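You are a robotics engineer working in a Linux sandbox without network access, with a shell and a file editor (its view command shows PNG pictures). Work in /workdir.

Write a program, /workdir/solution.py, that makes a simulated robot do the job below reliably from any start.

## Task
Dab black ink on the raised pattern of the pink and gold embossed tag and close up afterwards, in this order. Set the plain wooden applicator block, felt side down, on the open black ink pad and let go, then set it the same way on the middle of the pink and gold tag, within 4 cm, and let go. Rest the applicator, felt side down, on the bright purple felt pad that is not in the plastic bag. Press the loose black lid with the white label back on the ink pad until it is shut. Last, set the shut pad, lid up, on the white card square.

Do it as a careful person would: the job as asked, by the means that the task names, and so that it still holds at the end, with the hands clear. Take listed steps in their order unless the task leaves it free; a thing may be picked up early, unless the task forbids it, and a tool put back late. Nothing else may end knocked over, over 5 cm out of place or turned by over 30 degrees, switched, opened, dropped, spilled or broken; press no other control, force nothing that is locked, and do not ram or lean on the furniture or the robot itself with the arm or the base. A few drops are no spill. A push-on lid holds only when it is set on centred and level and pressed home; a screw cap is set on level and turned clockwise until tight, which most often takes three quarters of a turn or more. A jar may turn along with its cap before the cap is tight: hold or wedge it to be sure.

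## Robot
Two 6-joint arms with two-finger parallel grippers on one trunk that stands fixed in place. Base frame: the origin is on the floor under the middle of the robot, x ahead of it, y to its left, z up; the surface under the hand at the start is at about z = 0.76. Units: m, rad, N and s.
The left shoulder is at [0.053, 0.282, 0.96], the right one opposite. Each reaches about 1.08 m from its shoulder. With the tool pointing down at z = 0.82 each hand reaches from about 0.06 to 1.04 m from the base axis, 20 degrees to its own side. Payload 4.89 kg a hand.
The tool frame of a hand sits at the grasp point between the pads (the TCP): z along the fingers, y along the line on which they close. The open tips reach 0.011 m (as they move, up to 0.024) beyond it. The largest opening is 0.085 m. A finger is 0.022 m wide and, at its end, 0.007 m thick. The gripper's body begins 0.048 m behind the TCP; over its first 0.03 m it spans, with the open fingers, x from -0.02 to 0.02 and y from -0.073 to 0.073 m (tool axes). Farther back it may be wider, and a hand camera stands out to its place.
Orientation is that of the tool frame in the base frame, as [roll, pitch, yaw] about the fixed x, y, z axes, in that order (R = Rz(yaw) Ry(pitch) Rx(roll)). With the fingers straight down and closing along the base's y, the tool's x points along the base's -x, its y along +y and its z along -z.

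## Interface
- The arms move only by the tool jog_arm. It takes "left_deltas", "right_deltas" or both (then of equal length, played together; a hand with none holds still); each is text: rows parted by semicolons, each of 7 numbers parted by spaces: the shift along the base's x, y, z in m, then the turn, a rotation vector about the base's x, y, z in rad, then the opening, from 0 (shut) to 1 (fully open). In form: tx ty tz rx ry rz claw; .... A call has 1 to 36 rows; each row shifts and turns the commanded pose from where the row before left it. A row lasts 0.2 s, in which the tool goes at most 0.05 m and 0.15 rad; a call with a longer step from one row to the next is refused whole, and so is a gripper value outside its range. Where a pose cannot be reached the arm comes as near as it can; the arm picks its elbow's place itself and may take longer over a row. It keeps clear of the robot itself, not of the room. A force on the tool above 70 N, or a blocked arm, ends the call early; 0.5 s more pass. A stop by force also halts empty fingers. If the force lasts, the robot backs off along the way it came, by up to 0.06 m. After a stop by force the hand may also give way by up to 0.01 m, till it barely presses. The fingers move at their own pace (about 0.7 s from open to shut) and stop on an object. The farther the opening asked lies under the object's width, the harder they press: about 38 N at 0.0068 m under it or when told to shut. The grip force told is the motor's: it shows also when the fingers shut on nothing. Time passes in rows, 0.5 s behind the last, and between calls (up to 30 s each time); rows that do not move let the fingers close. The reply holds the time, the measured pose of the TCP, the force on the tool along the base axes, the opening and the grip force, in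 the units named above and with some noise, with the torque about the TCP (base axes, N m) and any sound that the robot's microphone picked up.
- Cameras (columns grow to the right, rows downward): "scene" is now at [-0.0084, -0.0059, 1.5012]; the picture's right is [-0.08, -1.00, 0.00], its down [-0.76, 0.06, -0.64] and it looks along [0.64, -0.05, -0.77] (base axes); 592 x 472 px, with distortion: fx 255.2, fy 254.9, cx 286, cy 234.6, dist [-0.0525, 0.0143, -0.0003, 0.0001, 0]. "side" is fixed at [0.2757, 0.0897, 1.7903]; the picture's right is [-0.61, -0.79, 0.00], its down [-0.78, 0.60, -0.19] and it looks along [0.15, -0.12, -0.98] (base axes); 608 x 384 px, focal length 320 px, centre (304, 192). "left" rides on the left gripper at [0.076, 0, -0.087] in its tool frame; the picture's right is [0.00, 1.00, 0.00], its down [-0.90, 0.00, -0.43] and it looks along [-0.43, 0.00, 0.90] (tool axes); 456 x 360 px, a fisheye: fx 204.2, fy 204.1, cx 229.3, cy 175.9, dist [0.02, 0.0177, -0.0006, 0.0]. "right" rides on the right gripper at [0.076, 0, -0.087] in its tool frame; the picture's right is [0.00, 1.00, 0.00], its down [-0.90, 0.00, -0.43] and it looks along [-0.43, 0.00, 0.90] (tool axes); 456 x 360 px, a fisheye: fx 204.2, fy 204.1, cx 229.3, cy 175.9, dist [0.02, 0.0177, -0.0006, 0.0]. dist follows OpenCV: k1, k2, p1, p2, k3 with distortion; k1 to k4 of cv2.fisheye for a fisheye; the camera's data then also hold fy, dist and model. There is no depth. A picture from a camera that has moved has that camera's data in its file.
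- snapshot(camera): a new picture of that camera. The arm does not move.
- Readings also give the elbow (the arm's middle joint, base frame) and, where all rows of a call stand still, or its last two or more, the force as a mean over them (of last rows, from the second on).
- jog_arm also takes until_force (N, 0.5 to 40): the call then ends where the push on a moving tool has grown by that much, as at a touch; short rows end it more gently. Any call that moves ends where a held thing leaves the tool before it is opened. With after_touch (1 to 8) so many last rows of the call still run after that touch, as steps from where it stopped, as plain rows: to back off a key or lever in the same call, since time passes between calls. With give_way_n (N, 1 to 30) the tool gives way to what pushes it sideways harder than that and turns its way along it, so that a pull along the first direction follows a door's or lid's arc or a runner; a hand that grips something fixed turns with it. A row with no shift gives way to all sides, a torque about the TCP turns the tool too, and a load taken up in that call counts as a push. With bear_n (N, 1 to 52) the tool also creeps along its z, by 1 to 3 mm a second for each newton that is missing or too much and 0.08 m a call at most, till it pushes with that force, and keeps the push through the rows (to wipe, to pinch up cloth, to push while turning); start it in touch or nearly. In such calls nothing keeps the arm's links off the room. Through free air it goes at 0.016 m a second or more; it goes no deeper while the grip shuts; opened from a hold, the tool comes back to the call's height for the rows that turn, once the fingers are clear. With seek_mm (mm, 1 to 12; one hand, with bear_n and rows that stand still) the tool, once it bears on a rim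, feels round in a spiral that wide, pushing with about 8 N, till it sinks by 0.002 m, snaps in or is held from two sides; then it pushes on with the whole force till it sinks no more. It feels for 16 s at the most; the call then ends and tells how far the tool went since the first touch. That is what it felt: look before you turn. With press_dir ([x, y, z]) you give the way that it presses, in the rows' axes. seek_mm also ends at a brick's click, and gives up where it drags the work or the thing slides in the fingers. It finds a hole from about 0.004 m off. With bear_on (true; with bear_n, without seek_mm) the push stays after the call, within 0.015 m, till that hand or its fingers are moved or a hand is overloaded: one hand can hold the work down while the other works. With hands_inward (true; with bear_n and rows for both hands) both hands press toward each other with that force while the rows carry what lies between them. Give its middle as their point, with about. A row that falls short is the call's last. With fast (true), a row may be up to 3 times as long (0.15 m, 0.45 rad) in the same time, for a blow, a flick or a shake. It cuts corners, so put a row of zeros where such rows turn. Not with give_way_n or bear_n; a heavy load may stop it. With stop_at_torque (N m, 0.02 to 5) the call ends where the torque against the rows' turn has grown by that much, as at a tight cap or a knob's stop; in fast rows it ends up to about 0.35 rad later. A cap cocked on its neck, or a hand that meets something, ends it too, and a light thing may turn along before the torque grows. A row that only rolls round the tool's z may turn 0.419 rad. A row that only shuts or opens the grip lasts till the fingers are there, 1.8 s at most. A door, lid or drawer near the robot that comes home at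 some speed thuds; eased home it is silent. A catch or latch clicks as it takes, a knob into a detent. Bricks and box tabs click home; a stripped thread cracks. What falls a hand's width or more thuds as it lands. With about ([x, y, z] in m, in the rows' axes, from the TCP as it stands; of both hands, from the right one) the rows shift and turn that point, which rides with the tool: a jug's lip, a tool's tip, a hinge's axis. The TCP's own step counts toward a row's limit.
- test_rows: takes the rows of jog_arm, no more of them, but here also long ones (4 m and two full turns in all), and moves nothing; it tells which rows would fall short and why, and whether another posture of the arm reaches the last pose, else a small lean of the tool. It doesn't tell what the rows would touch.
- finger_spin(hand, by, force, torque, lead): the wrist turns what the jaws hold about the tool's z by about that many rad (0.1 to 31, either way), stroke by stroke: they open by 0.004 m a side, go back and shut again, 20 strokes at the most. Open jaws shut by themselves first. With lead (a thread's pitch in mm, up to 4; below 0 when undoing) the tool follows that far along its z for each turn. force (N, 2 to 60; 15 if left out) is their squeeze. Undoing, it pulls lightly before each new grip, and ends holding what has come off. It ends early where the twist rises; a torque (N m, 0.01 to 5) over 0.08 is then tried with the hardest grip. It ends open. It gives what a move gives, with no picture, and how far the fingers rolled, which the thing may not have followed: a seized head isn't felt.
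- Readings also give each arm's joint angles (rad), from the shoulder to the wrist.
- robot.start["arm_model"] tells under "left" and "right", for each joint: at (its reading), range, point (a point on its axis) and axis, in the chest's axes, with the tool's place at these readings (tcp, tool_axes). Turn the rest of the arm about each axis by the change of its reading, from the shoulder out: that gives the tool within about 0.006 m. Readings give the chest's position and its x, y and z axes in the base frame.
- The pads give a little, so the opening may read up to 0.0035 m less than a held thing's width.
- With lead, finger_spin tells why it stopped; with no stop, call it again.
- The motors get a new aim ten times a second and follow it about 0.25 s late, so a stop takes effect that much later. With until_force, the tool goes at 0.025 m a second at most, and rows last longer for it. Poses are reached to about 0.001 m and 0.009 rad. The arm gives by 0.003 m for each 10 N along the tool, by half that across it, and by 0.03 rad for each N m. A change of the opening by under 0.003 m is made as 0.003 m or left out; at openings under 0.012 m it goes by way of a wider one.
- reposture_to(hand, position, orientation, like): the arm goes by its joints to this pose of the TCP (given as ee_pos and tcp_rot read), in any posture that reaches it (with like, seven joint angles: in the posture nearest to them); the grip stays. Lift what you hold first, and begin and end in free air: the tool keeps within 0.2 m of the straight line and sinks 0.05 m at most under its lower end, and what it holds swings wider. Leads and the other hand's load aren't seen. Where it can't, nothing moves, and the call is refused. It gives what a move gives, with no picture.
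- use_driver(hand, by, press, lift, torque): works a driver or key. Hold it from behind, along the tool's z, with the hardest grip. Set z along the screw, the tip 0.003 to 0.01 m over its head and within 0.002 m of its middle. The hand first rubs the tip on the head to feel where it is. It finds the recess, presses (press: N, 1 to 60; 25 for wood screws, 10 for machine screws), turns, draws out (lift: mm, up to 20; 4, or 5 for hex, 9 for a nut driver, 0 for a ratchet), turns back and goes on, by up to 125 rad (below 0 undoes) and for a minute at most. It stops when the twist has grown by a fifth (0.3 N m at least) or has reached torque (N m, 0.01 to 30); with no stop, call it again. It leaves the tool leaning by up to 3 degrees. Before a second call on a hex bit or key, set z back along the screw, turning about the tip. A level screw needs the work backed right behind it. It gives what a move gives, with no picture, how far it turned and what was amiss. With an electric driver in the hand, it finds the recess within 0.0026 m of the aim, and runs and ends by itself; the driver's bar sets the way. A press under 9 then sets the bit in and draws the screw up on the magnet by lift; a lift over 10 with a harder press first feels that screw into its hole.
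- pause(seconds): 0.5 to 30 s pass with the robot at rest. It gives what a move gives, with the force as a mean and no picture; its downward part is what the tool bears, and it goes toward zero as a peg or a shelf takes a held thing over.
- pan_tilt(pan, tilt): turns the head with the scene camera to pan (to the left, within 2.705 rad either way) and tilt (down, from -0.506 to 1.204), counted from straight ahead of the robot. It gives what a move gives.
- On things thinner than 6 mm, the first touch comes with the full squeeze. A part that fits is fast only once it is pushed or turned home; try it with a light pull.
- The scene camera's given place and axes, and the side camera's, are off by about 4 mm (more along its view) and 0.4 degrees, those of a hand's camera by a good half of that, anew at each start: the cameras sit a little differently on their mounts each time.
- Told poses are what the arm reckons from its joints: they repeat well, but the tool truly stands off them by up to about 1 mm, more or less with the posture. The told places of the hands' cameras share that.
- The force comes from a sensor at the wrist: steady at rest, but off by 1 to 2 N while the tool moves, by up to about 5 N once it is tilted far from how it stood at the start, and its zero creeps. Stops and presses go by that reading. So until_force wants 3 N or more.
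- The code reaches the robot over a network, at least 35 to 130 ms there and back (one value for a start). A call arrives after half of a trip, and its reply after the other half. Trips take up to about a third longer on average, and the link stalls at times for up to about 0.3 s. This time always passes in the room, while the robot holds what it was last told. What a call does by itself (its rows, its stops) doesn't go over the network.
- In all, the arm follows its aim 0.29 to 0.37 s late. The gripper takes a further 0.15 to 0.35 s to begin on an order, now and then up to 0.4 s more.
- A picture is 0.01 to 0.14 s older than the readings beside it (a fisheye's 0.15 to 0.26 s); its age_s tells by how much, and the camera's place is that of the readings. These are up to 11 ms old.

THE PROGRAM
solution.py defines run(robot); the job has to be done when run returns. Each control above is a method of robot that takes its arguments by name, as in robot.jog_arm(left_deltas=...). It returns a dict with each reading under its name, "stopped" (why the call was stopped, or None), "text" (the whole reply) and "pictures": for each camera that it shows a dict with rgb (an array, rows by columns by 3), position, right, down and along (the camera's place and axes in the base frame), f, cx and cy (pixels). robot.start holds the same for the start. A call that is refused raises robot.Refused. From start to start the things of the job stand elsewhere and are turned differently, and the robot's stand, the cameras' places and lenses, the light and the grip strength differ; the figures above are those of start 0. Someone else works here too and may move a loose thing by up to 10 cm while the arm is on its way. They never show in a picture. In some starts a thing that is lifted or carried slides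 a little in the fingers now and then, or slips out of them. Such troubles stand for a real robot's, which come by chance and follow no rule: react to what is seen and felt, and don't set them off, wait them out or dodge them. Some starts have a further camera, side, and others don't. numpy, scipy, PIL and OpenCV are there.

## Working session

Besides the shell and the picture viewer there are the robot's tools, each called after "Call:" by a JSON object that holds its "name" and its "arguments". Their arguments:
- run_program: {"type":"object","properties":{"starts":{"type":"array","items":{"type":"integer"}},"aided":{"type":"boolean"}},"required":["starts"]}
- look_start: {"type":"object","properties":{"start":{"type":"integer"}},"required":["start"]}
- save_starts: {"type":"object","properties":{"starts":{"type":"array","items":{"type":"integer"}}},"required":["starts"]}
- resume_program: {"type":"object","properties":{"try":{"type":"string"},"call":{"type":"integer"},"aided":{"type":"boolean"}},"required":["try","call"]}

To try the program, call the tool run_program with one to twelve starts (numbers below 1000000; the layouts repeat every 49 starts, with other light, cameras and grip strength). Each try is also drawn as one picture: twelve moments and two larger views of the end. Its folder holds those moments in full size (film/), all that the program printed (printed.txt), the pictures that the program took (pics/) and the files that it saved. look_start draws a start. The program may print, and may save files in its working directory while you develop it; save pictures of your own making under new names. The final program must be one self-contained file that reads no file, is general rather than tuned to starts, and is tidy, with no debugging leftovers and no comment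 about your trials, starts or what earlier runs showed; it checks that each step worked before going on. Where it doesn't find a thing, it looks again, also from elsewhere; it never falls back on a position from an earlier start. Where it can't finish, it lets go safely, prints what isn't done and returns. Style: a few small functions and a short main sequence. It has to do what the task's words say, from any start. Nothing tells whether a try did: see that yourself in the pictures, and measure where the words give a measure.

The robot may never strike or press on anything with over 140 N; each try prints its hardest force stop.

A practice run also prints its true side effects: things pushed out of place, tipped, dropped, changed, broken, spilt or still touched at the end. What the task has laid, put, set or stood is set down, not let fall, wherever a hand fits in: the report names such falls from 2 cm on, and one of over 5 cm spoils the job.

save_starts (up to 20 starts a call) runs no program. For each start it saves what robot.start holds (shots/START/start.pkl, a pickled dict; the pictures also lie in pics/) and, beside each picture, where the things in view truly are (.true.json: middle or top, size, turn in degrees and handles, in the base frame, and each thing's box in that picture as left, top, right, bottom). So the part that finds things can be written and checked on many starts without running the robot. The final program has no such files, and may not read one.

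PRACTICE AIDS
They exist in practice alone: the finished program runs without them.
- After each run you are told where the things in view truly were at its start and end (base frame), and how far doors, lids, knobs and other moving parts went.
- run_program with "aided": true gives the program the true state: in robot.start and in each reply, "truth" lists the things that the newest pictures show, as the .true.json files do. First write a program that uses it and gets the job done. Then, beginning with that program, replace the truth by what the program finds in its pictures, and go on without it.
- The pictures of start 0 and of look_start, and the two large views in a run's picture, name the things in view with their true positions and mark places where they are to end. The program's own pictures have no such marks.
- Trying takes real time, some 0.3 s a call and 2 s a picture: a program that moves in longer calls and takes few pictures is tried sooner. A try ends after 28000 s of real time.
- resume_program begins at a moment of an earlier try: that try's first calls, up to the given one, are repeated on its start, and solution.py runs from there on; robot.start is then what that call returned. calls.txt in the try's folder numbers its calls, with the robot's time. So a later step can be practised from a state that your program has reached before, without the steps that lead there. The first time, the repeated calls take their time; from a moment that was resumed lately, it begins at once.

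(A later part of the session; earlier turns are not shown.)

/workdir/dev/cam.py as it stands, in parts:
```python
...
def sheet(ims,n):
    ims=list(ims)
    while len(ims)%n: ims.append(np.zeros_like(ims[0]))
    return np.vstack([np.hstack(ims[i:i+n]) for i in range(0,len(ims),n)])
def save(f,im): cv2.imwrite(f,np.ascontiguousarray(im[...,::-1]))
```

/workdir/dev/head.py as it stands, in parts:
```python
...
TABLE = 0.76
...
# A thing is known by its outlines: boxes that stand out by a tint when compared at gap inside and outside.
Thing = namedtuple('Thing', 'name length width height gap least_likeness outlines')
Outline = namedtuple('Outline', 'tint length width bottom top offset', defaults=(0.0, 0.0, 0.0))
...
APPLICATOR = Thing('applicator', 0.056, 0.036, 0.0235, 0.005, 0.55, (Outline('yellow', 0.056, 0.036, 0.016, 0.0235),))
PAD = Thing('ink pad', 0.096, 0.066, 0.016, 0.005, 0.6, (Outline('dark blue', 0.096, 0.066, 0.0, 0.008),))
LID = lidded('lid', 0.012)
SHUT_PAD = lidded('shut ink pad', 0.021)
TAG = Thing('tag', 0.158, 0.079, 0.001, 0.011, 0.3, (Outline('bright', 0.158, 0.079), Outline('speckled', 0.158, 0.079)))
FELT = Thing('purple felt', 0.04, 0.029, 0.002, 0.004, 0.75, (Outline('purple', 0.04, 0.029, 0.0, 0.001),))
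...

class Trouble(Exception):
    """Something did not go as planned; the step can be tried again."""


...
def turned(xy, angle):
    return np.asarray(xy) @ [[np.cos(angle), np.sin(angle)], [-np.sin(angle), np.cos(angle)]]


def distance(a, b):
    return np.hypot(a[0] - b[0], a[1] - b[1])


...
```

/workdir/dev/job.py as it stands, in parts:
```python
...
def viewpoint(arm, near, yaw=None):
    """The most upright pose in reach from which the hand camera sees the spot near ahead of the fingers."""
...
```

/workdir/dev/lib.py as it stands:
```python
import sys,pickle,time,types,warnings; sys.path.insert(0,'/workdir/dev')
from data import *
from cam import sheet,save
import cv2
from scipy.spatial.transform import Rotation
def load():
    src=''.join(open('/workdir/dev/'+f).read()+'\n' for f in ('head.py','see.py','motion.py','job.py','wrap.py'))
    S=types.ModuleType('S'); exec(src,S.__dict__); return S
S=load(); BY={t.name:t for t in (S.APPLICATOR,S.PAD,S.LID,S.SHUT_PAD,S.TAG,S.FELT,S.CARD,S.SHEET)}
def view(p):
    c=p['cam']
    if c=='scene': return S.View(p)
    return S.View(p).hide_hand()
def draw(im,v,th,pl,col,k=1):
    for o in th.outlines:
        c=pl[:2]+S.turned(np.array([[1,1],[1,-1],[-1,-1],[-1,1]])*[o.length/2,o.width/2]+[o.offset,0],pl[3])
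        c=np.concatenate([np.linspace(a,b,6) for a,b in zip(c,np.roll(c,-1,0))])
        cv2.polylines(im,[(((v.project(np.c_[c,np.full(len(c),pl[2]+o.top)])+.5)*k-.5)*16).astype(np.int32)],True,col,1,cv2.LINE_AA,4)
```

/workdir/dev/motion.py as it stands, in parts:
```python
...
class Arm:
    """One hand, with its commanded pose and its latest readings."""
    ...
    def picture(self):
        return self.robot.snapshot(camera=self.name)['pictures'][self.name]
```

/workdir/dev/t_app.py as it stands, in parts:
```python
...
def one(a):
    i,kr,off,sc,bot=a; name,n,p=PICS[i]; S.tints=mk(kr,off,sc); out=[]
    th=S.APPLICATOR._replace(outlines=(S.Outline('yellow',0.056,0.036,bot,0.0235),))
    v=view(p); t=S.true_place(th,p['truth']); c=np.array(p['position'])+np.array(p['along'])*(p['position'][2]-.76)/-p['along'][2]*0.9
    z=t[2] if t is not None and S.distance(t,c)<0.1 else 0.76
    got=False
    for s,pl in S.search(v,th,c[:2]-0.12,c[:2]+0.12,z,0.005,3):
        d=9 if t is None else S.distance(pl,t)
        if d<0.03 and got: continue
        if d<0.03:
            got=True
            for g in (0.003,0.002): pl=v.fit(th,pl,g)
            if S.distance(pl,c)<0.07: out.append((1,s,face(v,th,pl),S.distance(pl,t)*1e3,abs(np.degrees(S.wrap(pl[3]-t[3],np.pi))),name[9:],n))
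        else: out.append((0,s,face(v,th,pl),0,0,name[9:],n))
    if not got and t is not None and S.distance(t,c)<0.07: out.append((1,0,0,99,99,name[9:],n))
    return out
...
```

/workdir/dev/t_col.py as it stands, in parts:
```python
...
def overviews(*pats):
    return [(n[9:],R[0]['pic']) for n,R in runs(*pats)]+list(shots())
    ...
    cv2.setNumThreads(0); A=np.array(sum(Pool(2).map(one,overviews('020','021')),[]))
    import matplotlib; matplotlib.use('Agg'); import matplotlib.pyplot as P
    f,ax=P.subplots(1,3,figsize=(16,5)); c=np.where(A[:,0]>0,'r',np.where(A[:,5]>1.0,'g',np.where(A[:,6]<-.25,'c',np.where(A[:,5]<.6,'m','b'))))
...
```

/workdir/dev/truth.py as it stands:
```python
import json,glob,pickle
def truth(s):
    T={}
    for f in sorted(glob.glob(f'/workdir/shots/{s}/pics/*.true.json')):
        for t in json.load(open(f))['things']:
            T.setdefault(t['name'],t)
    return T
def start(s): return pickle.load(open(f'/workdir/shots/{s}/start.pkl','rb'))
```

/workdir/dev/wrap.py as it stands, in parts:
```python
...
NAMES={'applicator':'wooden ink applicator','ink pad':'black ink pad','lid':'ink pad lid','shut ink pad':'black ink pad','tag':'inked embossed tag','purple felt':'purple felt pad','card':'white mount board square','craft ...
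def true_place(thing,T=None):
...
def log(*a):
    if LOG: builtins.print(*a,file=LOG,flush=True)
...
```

View /workdir/dev/a.png

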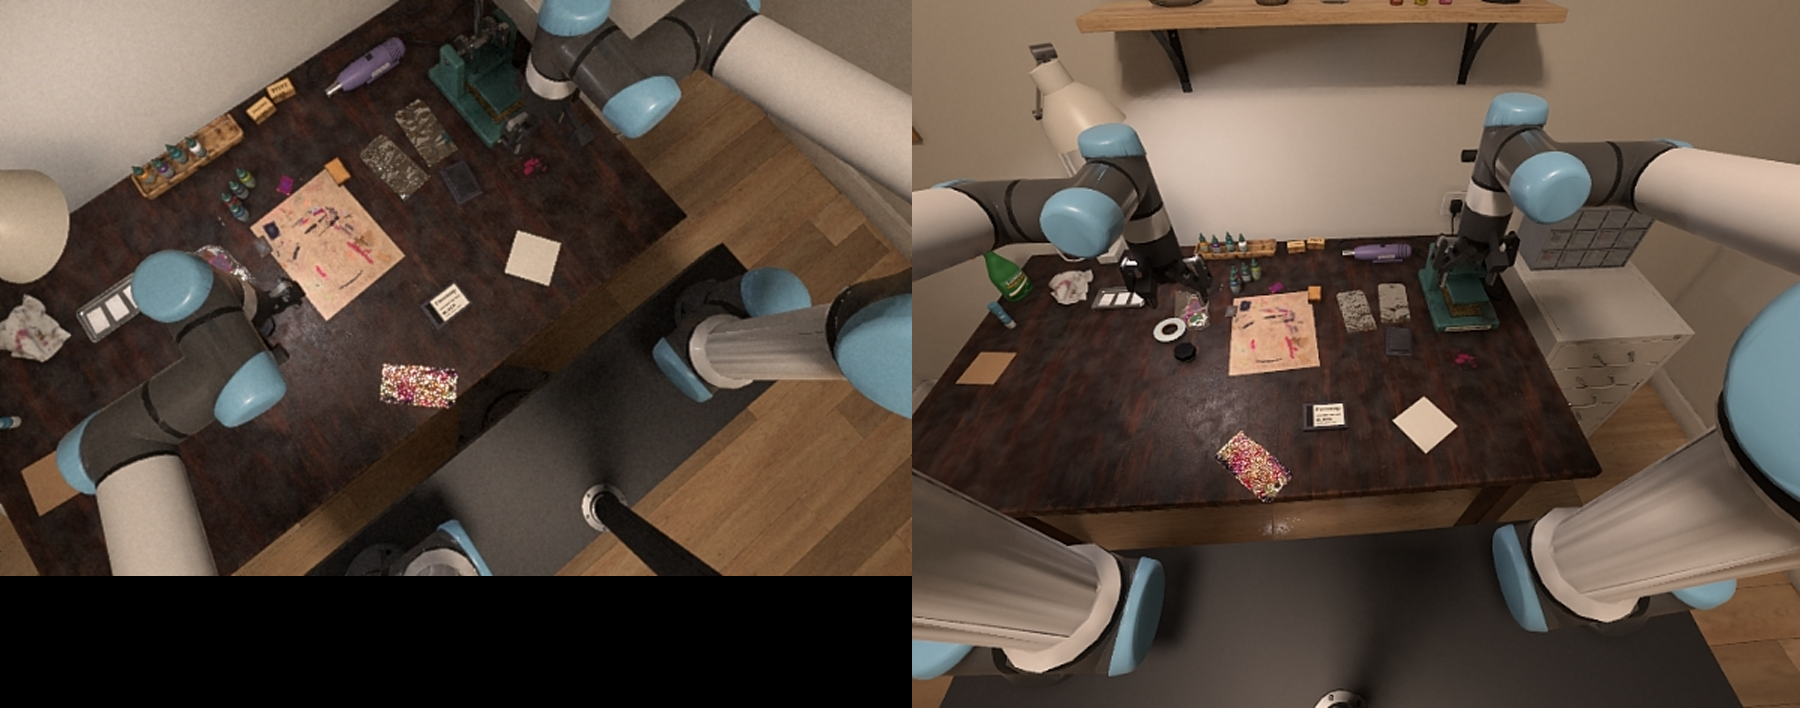

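```bash
cd /workdir/dev; python3 - <<'E'
s=open('t_col.py').read()
a=s.index("    import matplotlib")
s=s[:a]+'''    np.save('col.npy',A); ims=[]
    for i,j in ((2,3),(4,3),(1,3)):
        im=np.full((500,500,3),255,np.uint8); lo,hi=np.nanmin(A[:,[i,j]],0),np.nanmax(A[:,[i,j]],0)
        for a in A[np.argsort(A[:,0])]:
            c=(255,0,0) if a[0] else (0,160,0) if a[5]>1 else (0,200,200) if a[6]<-.25 else (200,0,200) if a[5]<.6 else (0,0,255)
            u=(a[[i,j]]-lo)/(hi-lo)*460+20
            if np.isfinite(u).all(): cv2.circle(im,(int(u[0]),500-int(u[1])),3,c,-1)
        cv2.putText(im,'%s %.2f..%.2f  y %.2f..%.2f'%('-sryb'[i],lo[0],hi[0],lo[1],hi[1]),(5,14),0,.5,(0,0,0)); ims.append(im)
    save('a.png',np.hstack(ims)); print(A[:,0].sum())
'''
open('t_col.py','w').write(s)
E
OMP_NUM_THREADS=1 python3 -W ignore t_col.py
```

```text
62.0
```

View /workdir/dev/a.png

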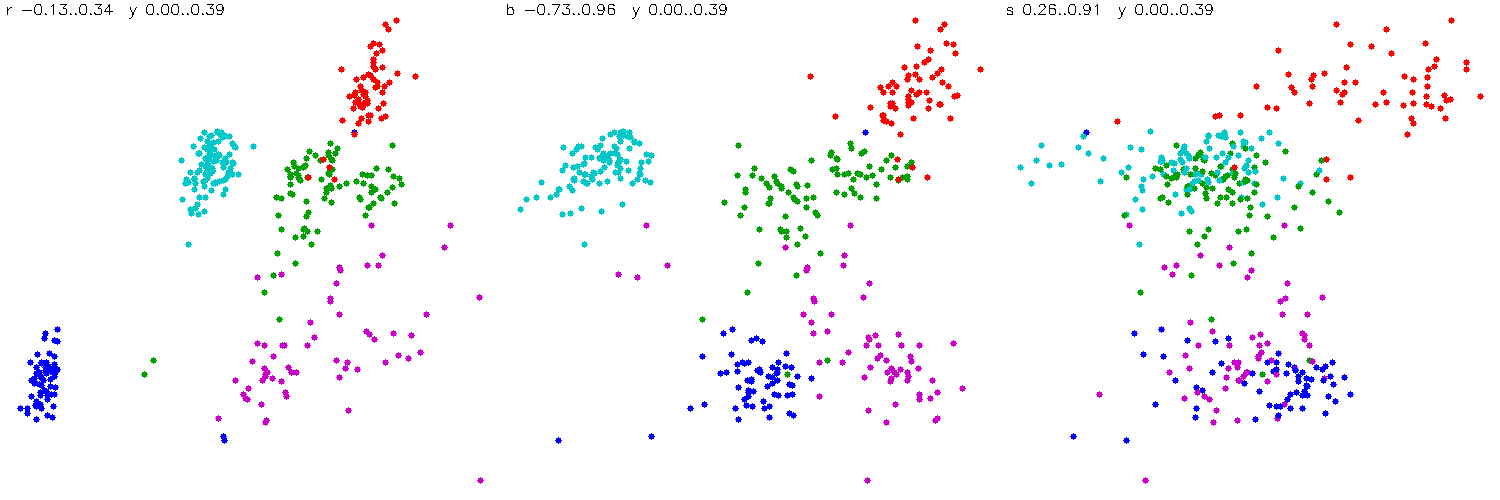

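```bash
cd /workdir/dev; cat > see.py <<'E'
# ---------------------------------------------------------------- seeing

def tints(rgb):
    """Colour measures, each scaled so that a clear edge of its things is a step of 1 or more."""
    rgb = rgb.astype(np.float32)
    red, green, blue = np.moveaxis(np.log(rgb + 10), -1, 0)
    reddish, yellowish = np.moveaxis(-np.diff(np.log(rgb + 25)), -1, 0).copy()
    grey = rgb.mean(axis=2)
    bright = np.log(grey + 10)
    bluish = (blue - (red + green) / 2) / 0.1
    return {'bright': bright / 0.5,
            'white': grey / np.percentile(grey, 99) / 0.3,
            'blue': bluish,
            'dark blue': bluish - 8 * np.maximum(bright - np.median(bright[grey > 8]) - 0.7, 0),
            'teal': (np.median(reddish) - reddish) / 0.2,
            'yellow': yellowish / 0.12,
            'orange': np.maximum(reddish + yellowish - np.median(reddish + yellowish) - 0.25, 0) / 0.25,
            'purple': (np.minimum(red, blue) - green) / 0.4,
            'speckled': cv2.medianBlur(cv2.blur(np.abs(reddish - cv2.medianBlur(reddish, 5)), (3, 3)), 5) / 0.025}


class View:
    """A picture with its camera, less the parts that are to be left out."""

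    def __init__(self, picture):
        self.picture = picture
        self.position = np.array(picture['position'])
        self.axes = np.array([picture['right'], picture['down'], picture['along']])
        self.tints = tints(picture['rgb'])
        self.hidden = np.zeros(picture['rgb'].shape[:2], np.uint8)
        self.blurred = {}

    def project(self, points):
        x, y, z = np.moveaxis((points - self.position) @ self.axes.T, -1, 0)
        camera, k = self.picture, self.picture['dist']
        if camera['model'] == 'fisheye':
            radius = np.hypot(x, y) + 1e-9
            angle = np.arctan2(radius, z)
            scale = angle * np.polyval([k[3], k[2], k[1], k[0], 1], angle ** 2) / radius
        else:
            z = np.maximum(z, 0.01)
            scale = np.polyval([k[4], k[1], k[0], 1], (x * x + y * y) / z ** 2) / z
        return np.stack([camera['f'] * scale * x + camera['cx'], camera['fy'] * scale * y + camera['cy']], -1)

    def pixel(self, place):
        """The size of a pixel at this place."""
        return np.linalg.norm(place[:3] - self.position) / self.picture['f']

    def without_hand(self):
        """Leave out the fingers, and the black around a hand camera's circle."""
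        down, right = (np.indices(self.hidden.shape).T - [self.picture['cy'], self.picture['cx']]).T / self.picture['f']
        self.hidden[(down > 0.08) | (np.hypot(down, right) > 1.06)] = 1
        return self

    def without_press(self):
        """Leave out the teal embossing press: it is too tall for a hand to look at anything on it."""
        teal = (cv2.GaussianBlur(self.tints['teal'], (0, 0), 1) > 1).astype(np.float32)
        self.hidden[cv2.GaussianBlur(teal, (0, 0), 8) > 0.25] = 1
        return self

    def without(self, thing, place):
        """Leave out what lies behind the thing."""
        half = np.array([thing.length, thing.width]) / 2 + 0.004
        box = np.array(list(product(*np.linspace([*-half, 0], [*half, thing.height], 5).T)))
        points = place[:3] + np.c_[turned(box[:, :2], place[3]), box[:, 2]]
        cv2.fillConvexPoly(self.hidden, cv2.convexHull(self.project(points).astype(np.int32)), 1)
        return self

    def sample(self, tint, blur, points):
        """The tint at these points, blurred by so many pixels; NaN where they can't be seen."""
        if (tint, blur) not in self.blurred:
            self.blurred[tint, blur] = np.where(self.hidden, np.nan, cv2.GaussianBlur(self.tints[tint], (0, 0), blur))
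        pixels = np.moveaxis(self.project(points), -1, 0)[::-1]
        return map_coordinates(self.blurred[tint, blur], pixels, order=1, cval=np.nan)

    def steps(self, thing, places, gap, count):
        """How much more tint there is at gap inside the thing's outlines than outside: by place, side and point."""
        blur = round(max(0.7, 0.4 * gap / self.pixel(places.mean(axis=0))), 1)
        x, y, z, yaw = places.T[:, :, None, None]
        outward = np.exp(1j * yaw) * 1j ** np.arange(4)[:, None]
        found = []
        for outline in thing.outlines:
            half = np.array([outline.length, outline.width] * 2)[:, None] / 2
            along = (np.roll(half, 1) - gap) * np.linspace(-0.9, 0.9, count)
            edge = x + 1j * y + outline.offset * np.exp(1j * yaw) + outward * (half + 1j * along)
            faces_camera = ((complex(*self.position[:2]) - edge) / outward).real > 0
            height = z + np.where(faces_camera, outline.bottom, outline.top)
            inner, outer = (self.sample(outline.tint, blur, np.stack([xy.real, xy.imag, height], -1))
                            for xy in (edge - gap * outward, edge + gap * outward))
            found.append(inner - outer)
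        return np.concatenate(found, axis=1)

    def likeness(self, thing, places, gap, count=5):
        """Up to 1: how well the thing's sides in view show at these places. Also the share of them that is in view."""
        steps = np.tanh(self.steps(thing, places, gap, count))
        seen = np.isfinite(steps).sum(axis=2)
        mean = np.nansum(steps, axis=(1, 2)) / np.maximum(seen.sum(axis=1), 1)
        weakest = np.where(seen > count / 4, np.nansum(steps, axis=2) / np.maximum(seen, 1), 1).min(axis=1)
        return (mean + weakest) / 2, seen.mean(axis=1) / count

    def mottling(self, thing, place):
        """How much lettering or pattern the thing's top shows. Grain along its length doesn't count."""
        grid = np.meshgrid(np.linspace(-0.37, 0.37, 29) * thing.length, np.linspace(-0.3, 0.3, 12) * thing.width)
        top = self.sample('bright', 0.7, place[:3] + np.insert(turned(np.dstack(grid), place[3]), 2, thing.height, axis=2))
        ripple = top[:, 3:-3] - (top[:, :-6] + top[:, 6:]) / 2
        return np.sqrt(np.nansum(ripple ** 2) / max(np.isfinite(ripple).sum(), 1))

    def fit(self, thing, place, gap, free=(0, 1, 3)):
        """The place near this one at which the thing's outlines are sharpest. Only its free coordinates change."""
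        units = np.diag([gap, gap, 2 * gap, 2 * gap / thing.length])[list(free)]
        seen = np.isfinite(self.steps(thing, place[None], 1.5 * gap, 24))

        def dullness(change):
            return -np.nansum(np.tanh(self.steps(thing, (place + change @ units)[None], gap, 24)[seen] / 4))

        simplex = np.vstack([np.zeros(len(units)), 0.7 * np.eye(len(units))])
        options = dict(initial_simplex=simplex, xatol=0.02, fatol=1)
        return place + minimize(dullness, simplex[0], method='Nelder-Mead', options=options).x @ units

    def refine(self, thing, place, free=(0, 1, 3)):
        for gap in np.geomspace(thing.gap, max(thing.gap / 5, 1.5 * self.pixel(place)), 3):
            place = self.fit(thing, place, gap, free)
        return place

    def search(self, thing, low, high, z, gap):
        """The three likeliest places of the thing between the corners low and high, best first, with their likeness."""
        xy = np.array(list(product(*(np.arange(a, b, gap) for a, b in zip(low, high)))))
        tint = np.nan_to_num(self.sample(thing.outlines[0].tint, 2.0, np.insert(xy, 2, z + thing.height, axis=1)), nan=-99)
        xy = xy[np.argsort(-tint)[:int(0.4 * len(xy))]]
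        yaws = np.arange(0, np.pi * (2 if thing.outlines[0].offset else 1), 2 * gap / thing.length)
        places = np.c_[np.repeat(xy, len(yaws), axis=0), np.full(len(xy) * len(yaws), z), np.tile(yaws, len(xy))]
        scores = np.concatenate([np.prod(self.likeness(thing, part, gap), axis=0) for part in np.array_split(places, 8)])
        found = []
        for _ in range(3):
            best = places[np.argmax(scores)]
            scores[distance(places.T, best) < thing.width] = -1
            place = self.fit(thing, best, gap)
            found.append((np.prod(self.likeness(thing, place[None], gap, 12)), place))
        return sorted(found, key=lambda entry: -entry[0])


def candidates(picture, thing):
    """Where the head camera's picture suggests that the thing is, the likeliest place first."""
    if thing is APPLICATOR:   # from afar, its depth of colour tells it from the other wooden things
        thing = thing._replace(outlines=[thing.outlines[0]._replace(tint='orange')])
    found = View(picture).without_press().search(thing, (0.25, -0.45), (1.1, 0.52), TABLE, thing.width / 7)
    return [place for _, place in found]


def recognise(picture, thing, near, z):
    """The thing's place in a hand camera's picture, if it is within 0.12 m of near."""
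    view = View(picture).without_hand()
    for likeness, place in view.search(thing, near - 0.12, near + 0.12, z, thing.gap):
        place = view.refine(thing, place)
        if likeness > thing.least_likeness and view.mottling(thing, place) < thing.most_mottling:
            return place
    return None


def confirm(picture, thing, place, behind):
    """The thing's exact place, if what shows of it behind another thing has stayed where it was."""
    view = View(picture).without_hand().without(*behind)
    found = view.refine(thing, place, free=(0, 1))
    likeness, share_seen = view.likeness(thing, found[None], thing.gap, 12)
    return found if likeness > 0.7 * thing.least_likeness and share_seen > 0.15 and distance(found, place) < 0.015 else None


def lid_in_fingers(picture, expected):
    """The exact place of the carried lid, which may have slid a little."""
    return View(picture).refine(LID, expected, free=(0, 1, 2, 3))


E
python3 - <<'E'
s=open('head.py').read()
a=s.index("Thing = namedtuple"); b=s.index('class Trouble')
s=s[:a]+'''Thing = namedtuple('Thing', 'name length width height gap least_likeness most_mottling outlines')
Outline = namedtuple('Outline', 'tint length width bottom top offset', defaults=(0.0, 0.0, 0.0))


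def lidded(name, height):
    label = Outline('white', 0.066, 0.0525, height, height, offset=0.0082)
    return Thing(name, 0.096, 0.066, height, 0.004, 0.5, np.inf, (label, Outline('blue', 0.096, 0.066, height - 0.012, height)))


APPLICATOR = Thing('applicator', 0.056, 0.036, 0.0235, 0.005, 0.55, 0.1, (Outline('yellow', 0.056, 0.036, 0.016, 0.0235),))
PAD = Thing('ink pad', 0.096, 0.066, 0.016, 0.005, 0.6, 0.2, (Outline('dark blue', 0.096, 0.066, 0.0, 0.008),))
LID = lidded('lid', 0.012)
SHUT_PAD = lidded('shut ink pad', 0.021)
TAG = Thing('tag', 0.158, 0.079, 0.001, 0.011, 0.3, np.inf, (Outline('bright', 0.158, 0.079), Outline('speckled', 0.158, 0.079)))
FELT = Thing('purple felt', 0.04, 0.029, 0.002, 0.004, 0.75, np.inf, (Outline('purple', 0.04, 0.029, 0.0, 0.001),))
CARD = Thing('card', 0.1, 0.1, 0.002, 0.008, 0.7, 0.1, (Outline('bright', 0.1, 0.1, 0.0, 0.002),))
SHEET = Thing('craft sheet', 0.28, 0.22, 0.0, 0.02, 0.6, np.inf, (Outline('bright', 0.28, 0.22),))


'''+s[b:]
open('head.py','w').write(s)
s=open('lib.py').read().replace('hide_hand','without_hand'); open('lib.py','w').write(s)
E
cat > t_over4.py <<'E'
from t_col import *
import collections
TH=[BY[k] for k in sys.argv[1].split(',')]
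def one(a):
    name,p=a; out=[]; off=S.true_place(S.SHEET,p['truth'])[:2]-(0.698,0.125)
    for th in TH:
        t=S.true_place(th,p['truth'])
        if t is None or (S.NAMES[th.name] not in p['shown'] and th is not S.LID): continue
        t2=th._replace(outlines=[th.outlines[0]._replace(tint='orange')]) if th is S.APPLICATOR else th
        F=S.View(p).without_press().search(t2,(0.25,-0.45),(1.1,0.52),S.TABLE,th.width/7)
        out+=[(th.name,name,i,sc,S.distance(pl,t),pl[:2]-off) for i,(sc,pl) in enumerate(F)]
    return out
if __name__=='__main__':
    cv2.setNumThreads(0); D=overviews(*sys.argv[2:]); A=sum(Pool(2).map(one,D),[])
    for th in sorted({a[0] for a in A}):
      B=[a for a in A if a[0]==th]; T=[a for a in B if a[4]<0.03]; F=sorted([a for a in B if a[4]>=0.03],key=lambda a:-a[3])
      print(th,'miss',{a[1] for a in B}-{a[1] for a in T},'of',len({a[1] for a in B}),'ranks',[(a[1],a[2]) for a in T if a[2]],'true',np.round(np.percentile([a[3] for a in T],[0,10,50]),2),'false',np.round([a[3] for a in F[:4]],2),'err',np.round(np.percentile([a[4]*1e3 for a in T],[50,90,100])))
      print('    ',collections.Counter(tuple((np.round(a[5]/0.1)*0.1).round(2).tolist()) for a in F).most_common(12))
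    ims=[]
    for n,p in D[:6]:
        v=S.View(p).without_press(); im=p['rgb'].copy(); cv2.drawContours(im,cv2.findContours(v.hidden,cv2.RETR_LIST,cv2.CHAIN_APPROX_NONE)[0],-1,(0,255,0),1); ims.append(im[100:400,50:550])
    save('a.png',sheet(ims,3))
E
time OMP_NUM_THREADS=1 python3 -W ignore t_over4.py "applicator,ink pad,lid,tag,purple felt,card,craft sheet" 020 021
```

```text
applicator miss set() of 63 ranks [('79', 1), ('128', 1), ('66', 2), ('75', 1), ('87', 1), ('88', 1), ('88', 2), ('s4', 1), ('s10', 1), ('s39', 1)] true [0.26 0.36 0.54] false [0.49 0.45 0.45 0.43] err [ 9. 16. 25.]
     [((1.0, 0.1), 42), ((1.0, 0.0), 42), ((0.6, 0.1), 9), ((1.1, 0.0), 5), ((0.2, 0.0), 4), ((0.4, 0.3), 3), ((0.4, 0.4), 3), ((1.0, 0.2), 3), ((0.4, 0.2), 2), ((0.4, 0.1), 2), ((0.3, 0.4), 2), ((0.3, 0.3), 1)]
card miss set() of 63 ranks [] true [0.99 0.99 0.99] false [0.85 0.83 0.82 0.81] err [ 7. 13. 16.]
     [((1.0, -0.2), 49), ((0.8, -0.2), 26), ((0.7, 0.4), 16), ((0.8, 0.4), 7), ((0.8, -0.1), 6), ((0.3, 0.2), 5), ((0.9, 0.5), 3), ((0.4, 0.2), 2), ((0.4, 0.3), 2), ((0.9, 0.6), 2), ((1.1, -0.3), 1), ((0.5, 0.3), 1)]
craft sheet miss set() of 28 ranks [] true [0.83 0.88 0.93] false [0.54 0.53 0.53 0.5 ] err [ 8. 13. 21.]
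     [((0.4, 0.3), 11), ((0.8, 0.4), 10), ((0.8, -0.2), 10), ((0.5, 0.3), 7), ((0.8, 0.5), 6), ((0.4, 0.1), 4), ((0.2, -0.2), 2), ((0.7, -0.2), 2), ((0.2, -0.1), 1), ((0.5, 0.2), 1), ((0.4, 0.2), 1), ((0.1, -0.0), 1)]
ink pad miss set() of 63 ranks [('s17', 1), ('s18', 1), ('s32', 1)] true [0.87 0.9  0.94] false [0.97 0.97 0.94 0.91] err [ 8. 15. 19.]
     [((1.0, -0.2), 52), ((0.9, 0.2), 24), ((1.0, 0.2), 22), ((1.0, -0.3), 9), ((0.3, 0.2), 6), ((1.0, 0.3), 2), ((0.9, 0.3), 2), ((0.4, 0.0), 2), ((1.0, -0.1), 2), ((0.3, 0.3), 1), ((0.3, 0.1), 1), ((0.7, -0.4), 1)]
lid miss set() of 63 ranks [] true [0.57 0.65 0.72] false [0.61 0.56 0.56 0.56] err [ 7. 11. 16.]
     [((1.0, -0.2), 53), ((1.0, -0.1), 13), ((1.0, -0.3), 13), ((0.9, 0.5), 7), ((0.8, 0.5), 5), ((0.8, -0.1), 5), ((0.9, 0.6), 4), ((1.0, 0.5), 3), ((1.0, 0.2), 3), ((0.7, 0.4), 2), ((0.6, -0.2), 2), ((1.0, 0.4), 2)]
purple felt miss set() of 63 ranks [] true [0.47 0.55 0.61] false [0.51 0.47 0.45 0.45] err [10. 18. 25.]
     [((0.6, -0.3), 36), ((0.6, -0.4), 27), ((0.3, 0.2), 13), ((0.3, 0.3), 9), ((0.4, 0.4), 8), ((0.5, 0.4), 7), ((0.4, 0.3), 7), ((0.4, 0.2), 4), ((0.5, 0.3), 4), ((1.1, 0.3), 3), ((0.3, 0.4), 3), ((0.4, 0.1), 2)]
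tag miss set() of 63 ranks [] true [0.54 0.64 0.75] false [0.33 0.31 0.28 0.28] err [ 7. 14. 16.]
     [((0.8, 0.4), 42), ((0.7, 0.4), 23), ((0.9, 0.2), 11), ((1.0, 0.2), 11), ((0.8, -0.2), 6), ((0.8, 0.2), 6), ((1.0, 0.3), 6), ((1.1, 0.3), 3), ((0.8, 0.1), 3), ((0.8, 0.3), 2), ((0.9, 0.3), 2), ((0.4, 0.2), 2)]
real	2m49.666s
user	5m1.643s
sys	0m26.569s
```

View /workdir/dev/a.png

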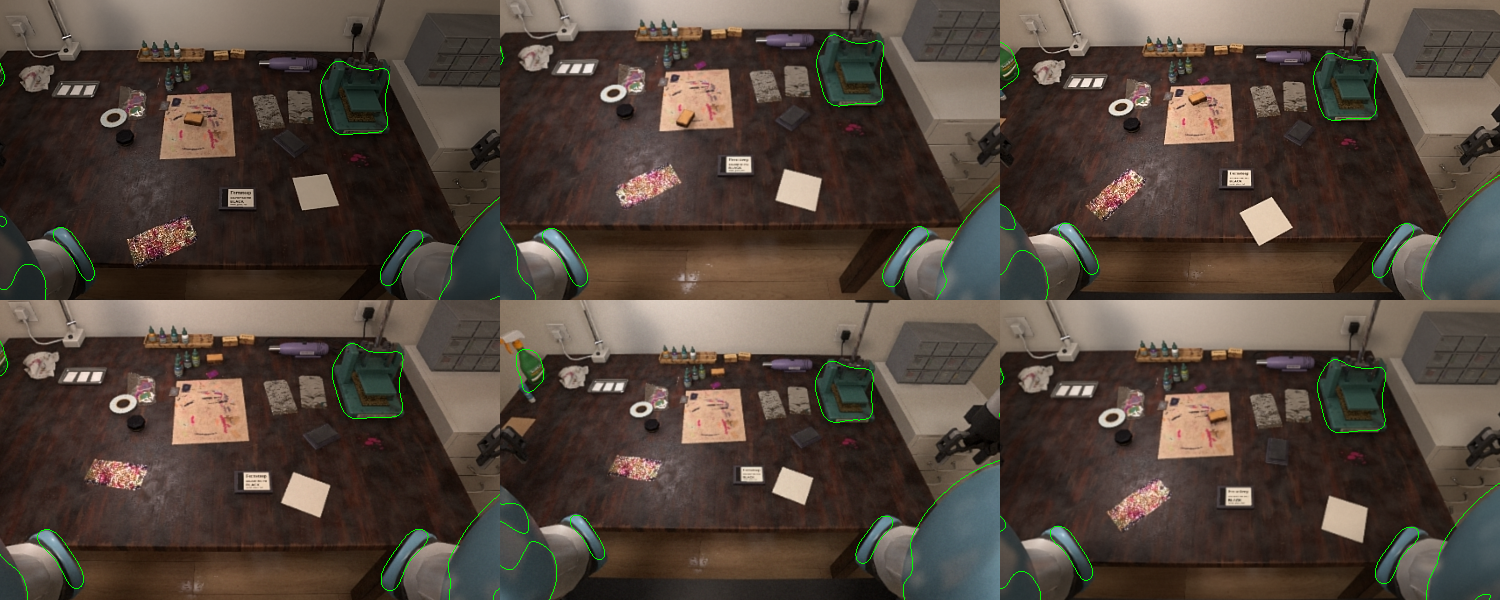

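```bash
cd /workdir/dev; python3 - <<'E'
from lib import *
import truth
class Rb: pass
bad=[]
for i in range(49):
    r=Rb(); r.start=truth.start(i); T=truth.truth(i); L=S.Arm(r,'left'); t=S.true_place(S.APPLICATOR,T)
    if t[0]>0.75:
        try: v=S.viewpoint(L,t); bad.append((i,*np.round(t[:2],2).tolist(),round(float(v[4]),2)))
        except S.Trouble: bad.append((i,*np.round(t[:2],2).tolist(),'NO'))
print([b for b in bad if b[3]=='NO' or b[3]>0.2])
for x in (0.8,0.9,1.0,1.05,1.1):
    row=[]
    for y in (-0.3,-0.2,-0.1,0,0.1,0.3):
        try: row.append('%.2f'%S.viewpoint(L,np.array([x,y]))[4])
        except S.Trouble: row.append(' no ')
    print(x,row)
E
```

```text
[(1, 0.94, 0.07, 0.24), (10, 1.01, 0.05, 0.36), (14, 0.93, 0.04, 0.24), (17, 0.98, -0.06, 0.48), (26, 1.02, -0.03, 0.6), (30, 0.99, 0.07, 0.36), (39, 1.03, 0.04, 0.48), (43, 0.94, 0.07, 0.24)]
0.8 ['0.48', '0.24', '0.12', '0.00', '0.00', '0.00']
0.9 ['0.72', '0.48', '0.36', '0.24', '0.12', '0.00']
1.0 [' no ', '0.72', '0.60', '0.48', '0.36', '0.24']
1.05 [' no ', ' no ', '0.72', '0.60', '0.48', '0.36']
1.1 [' no ', ' no ', ' no ', '0.72', '0.60', '0.48']
```

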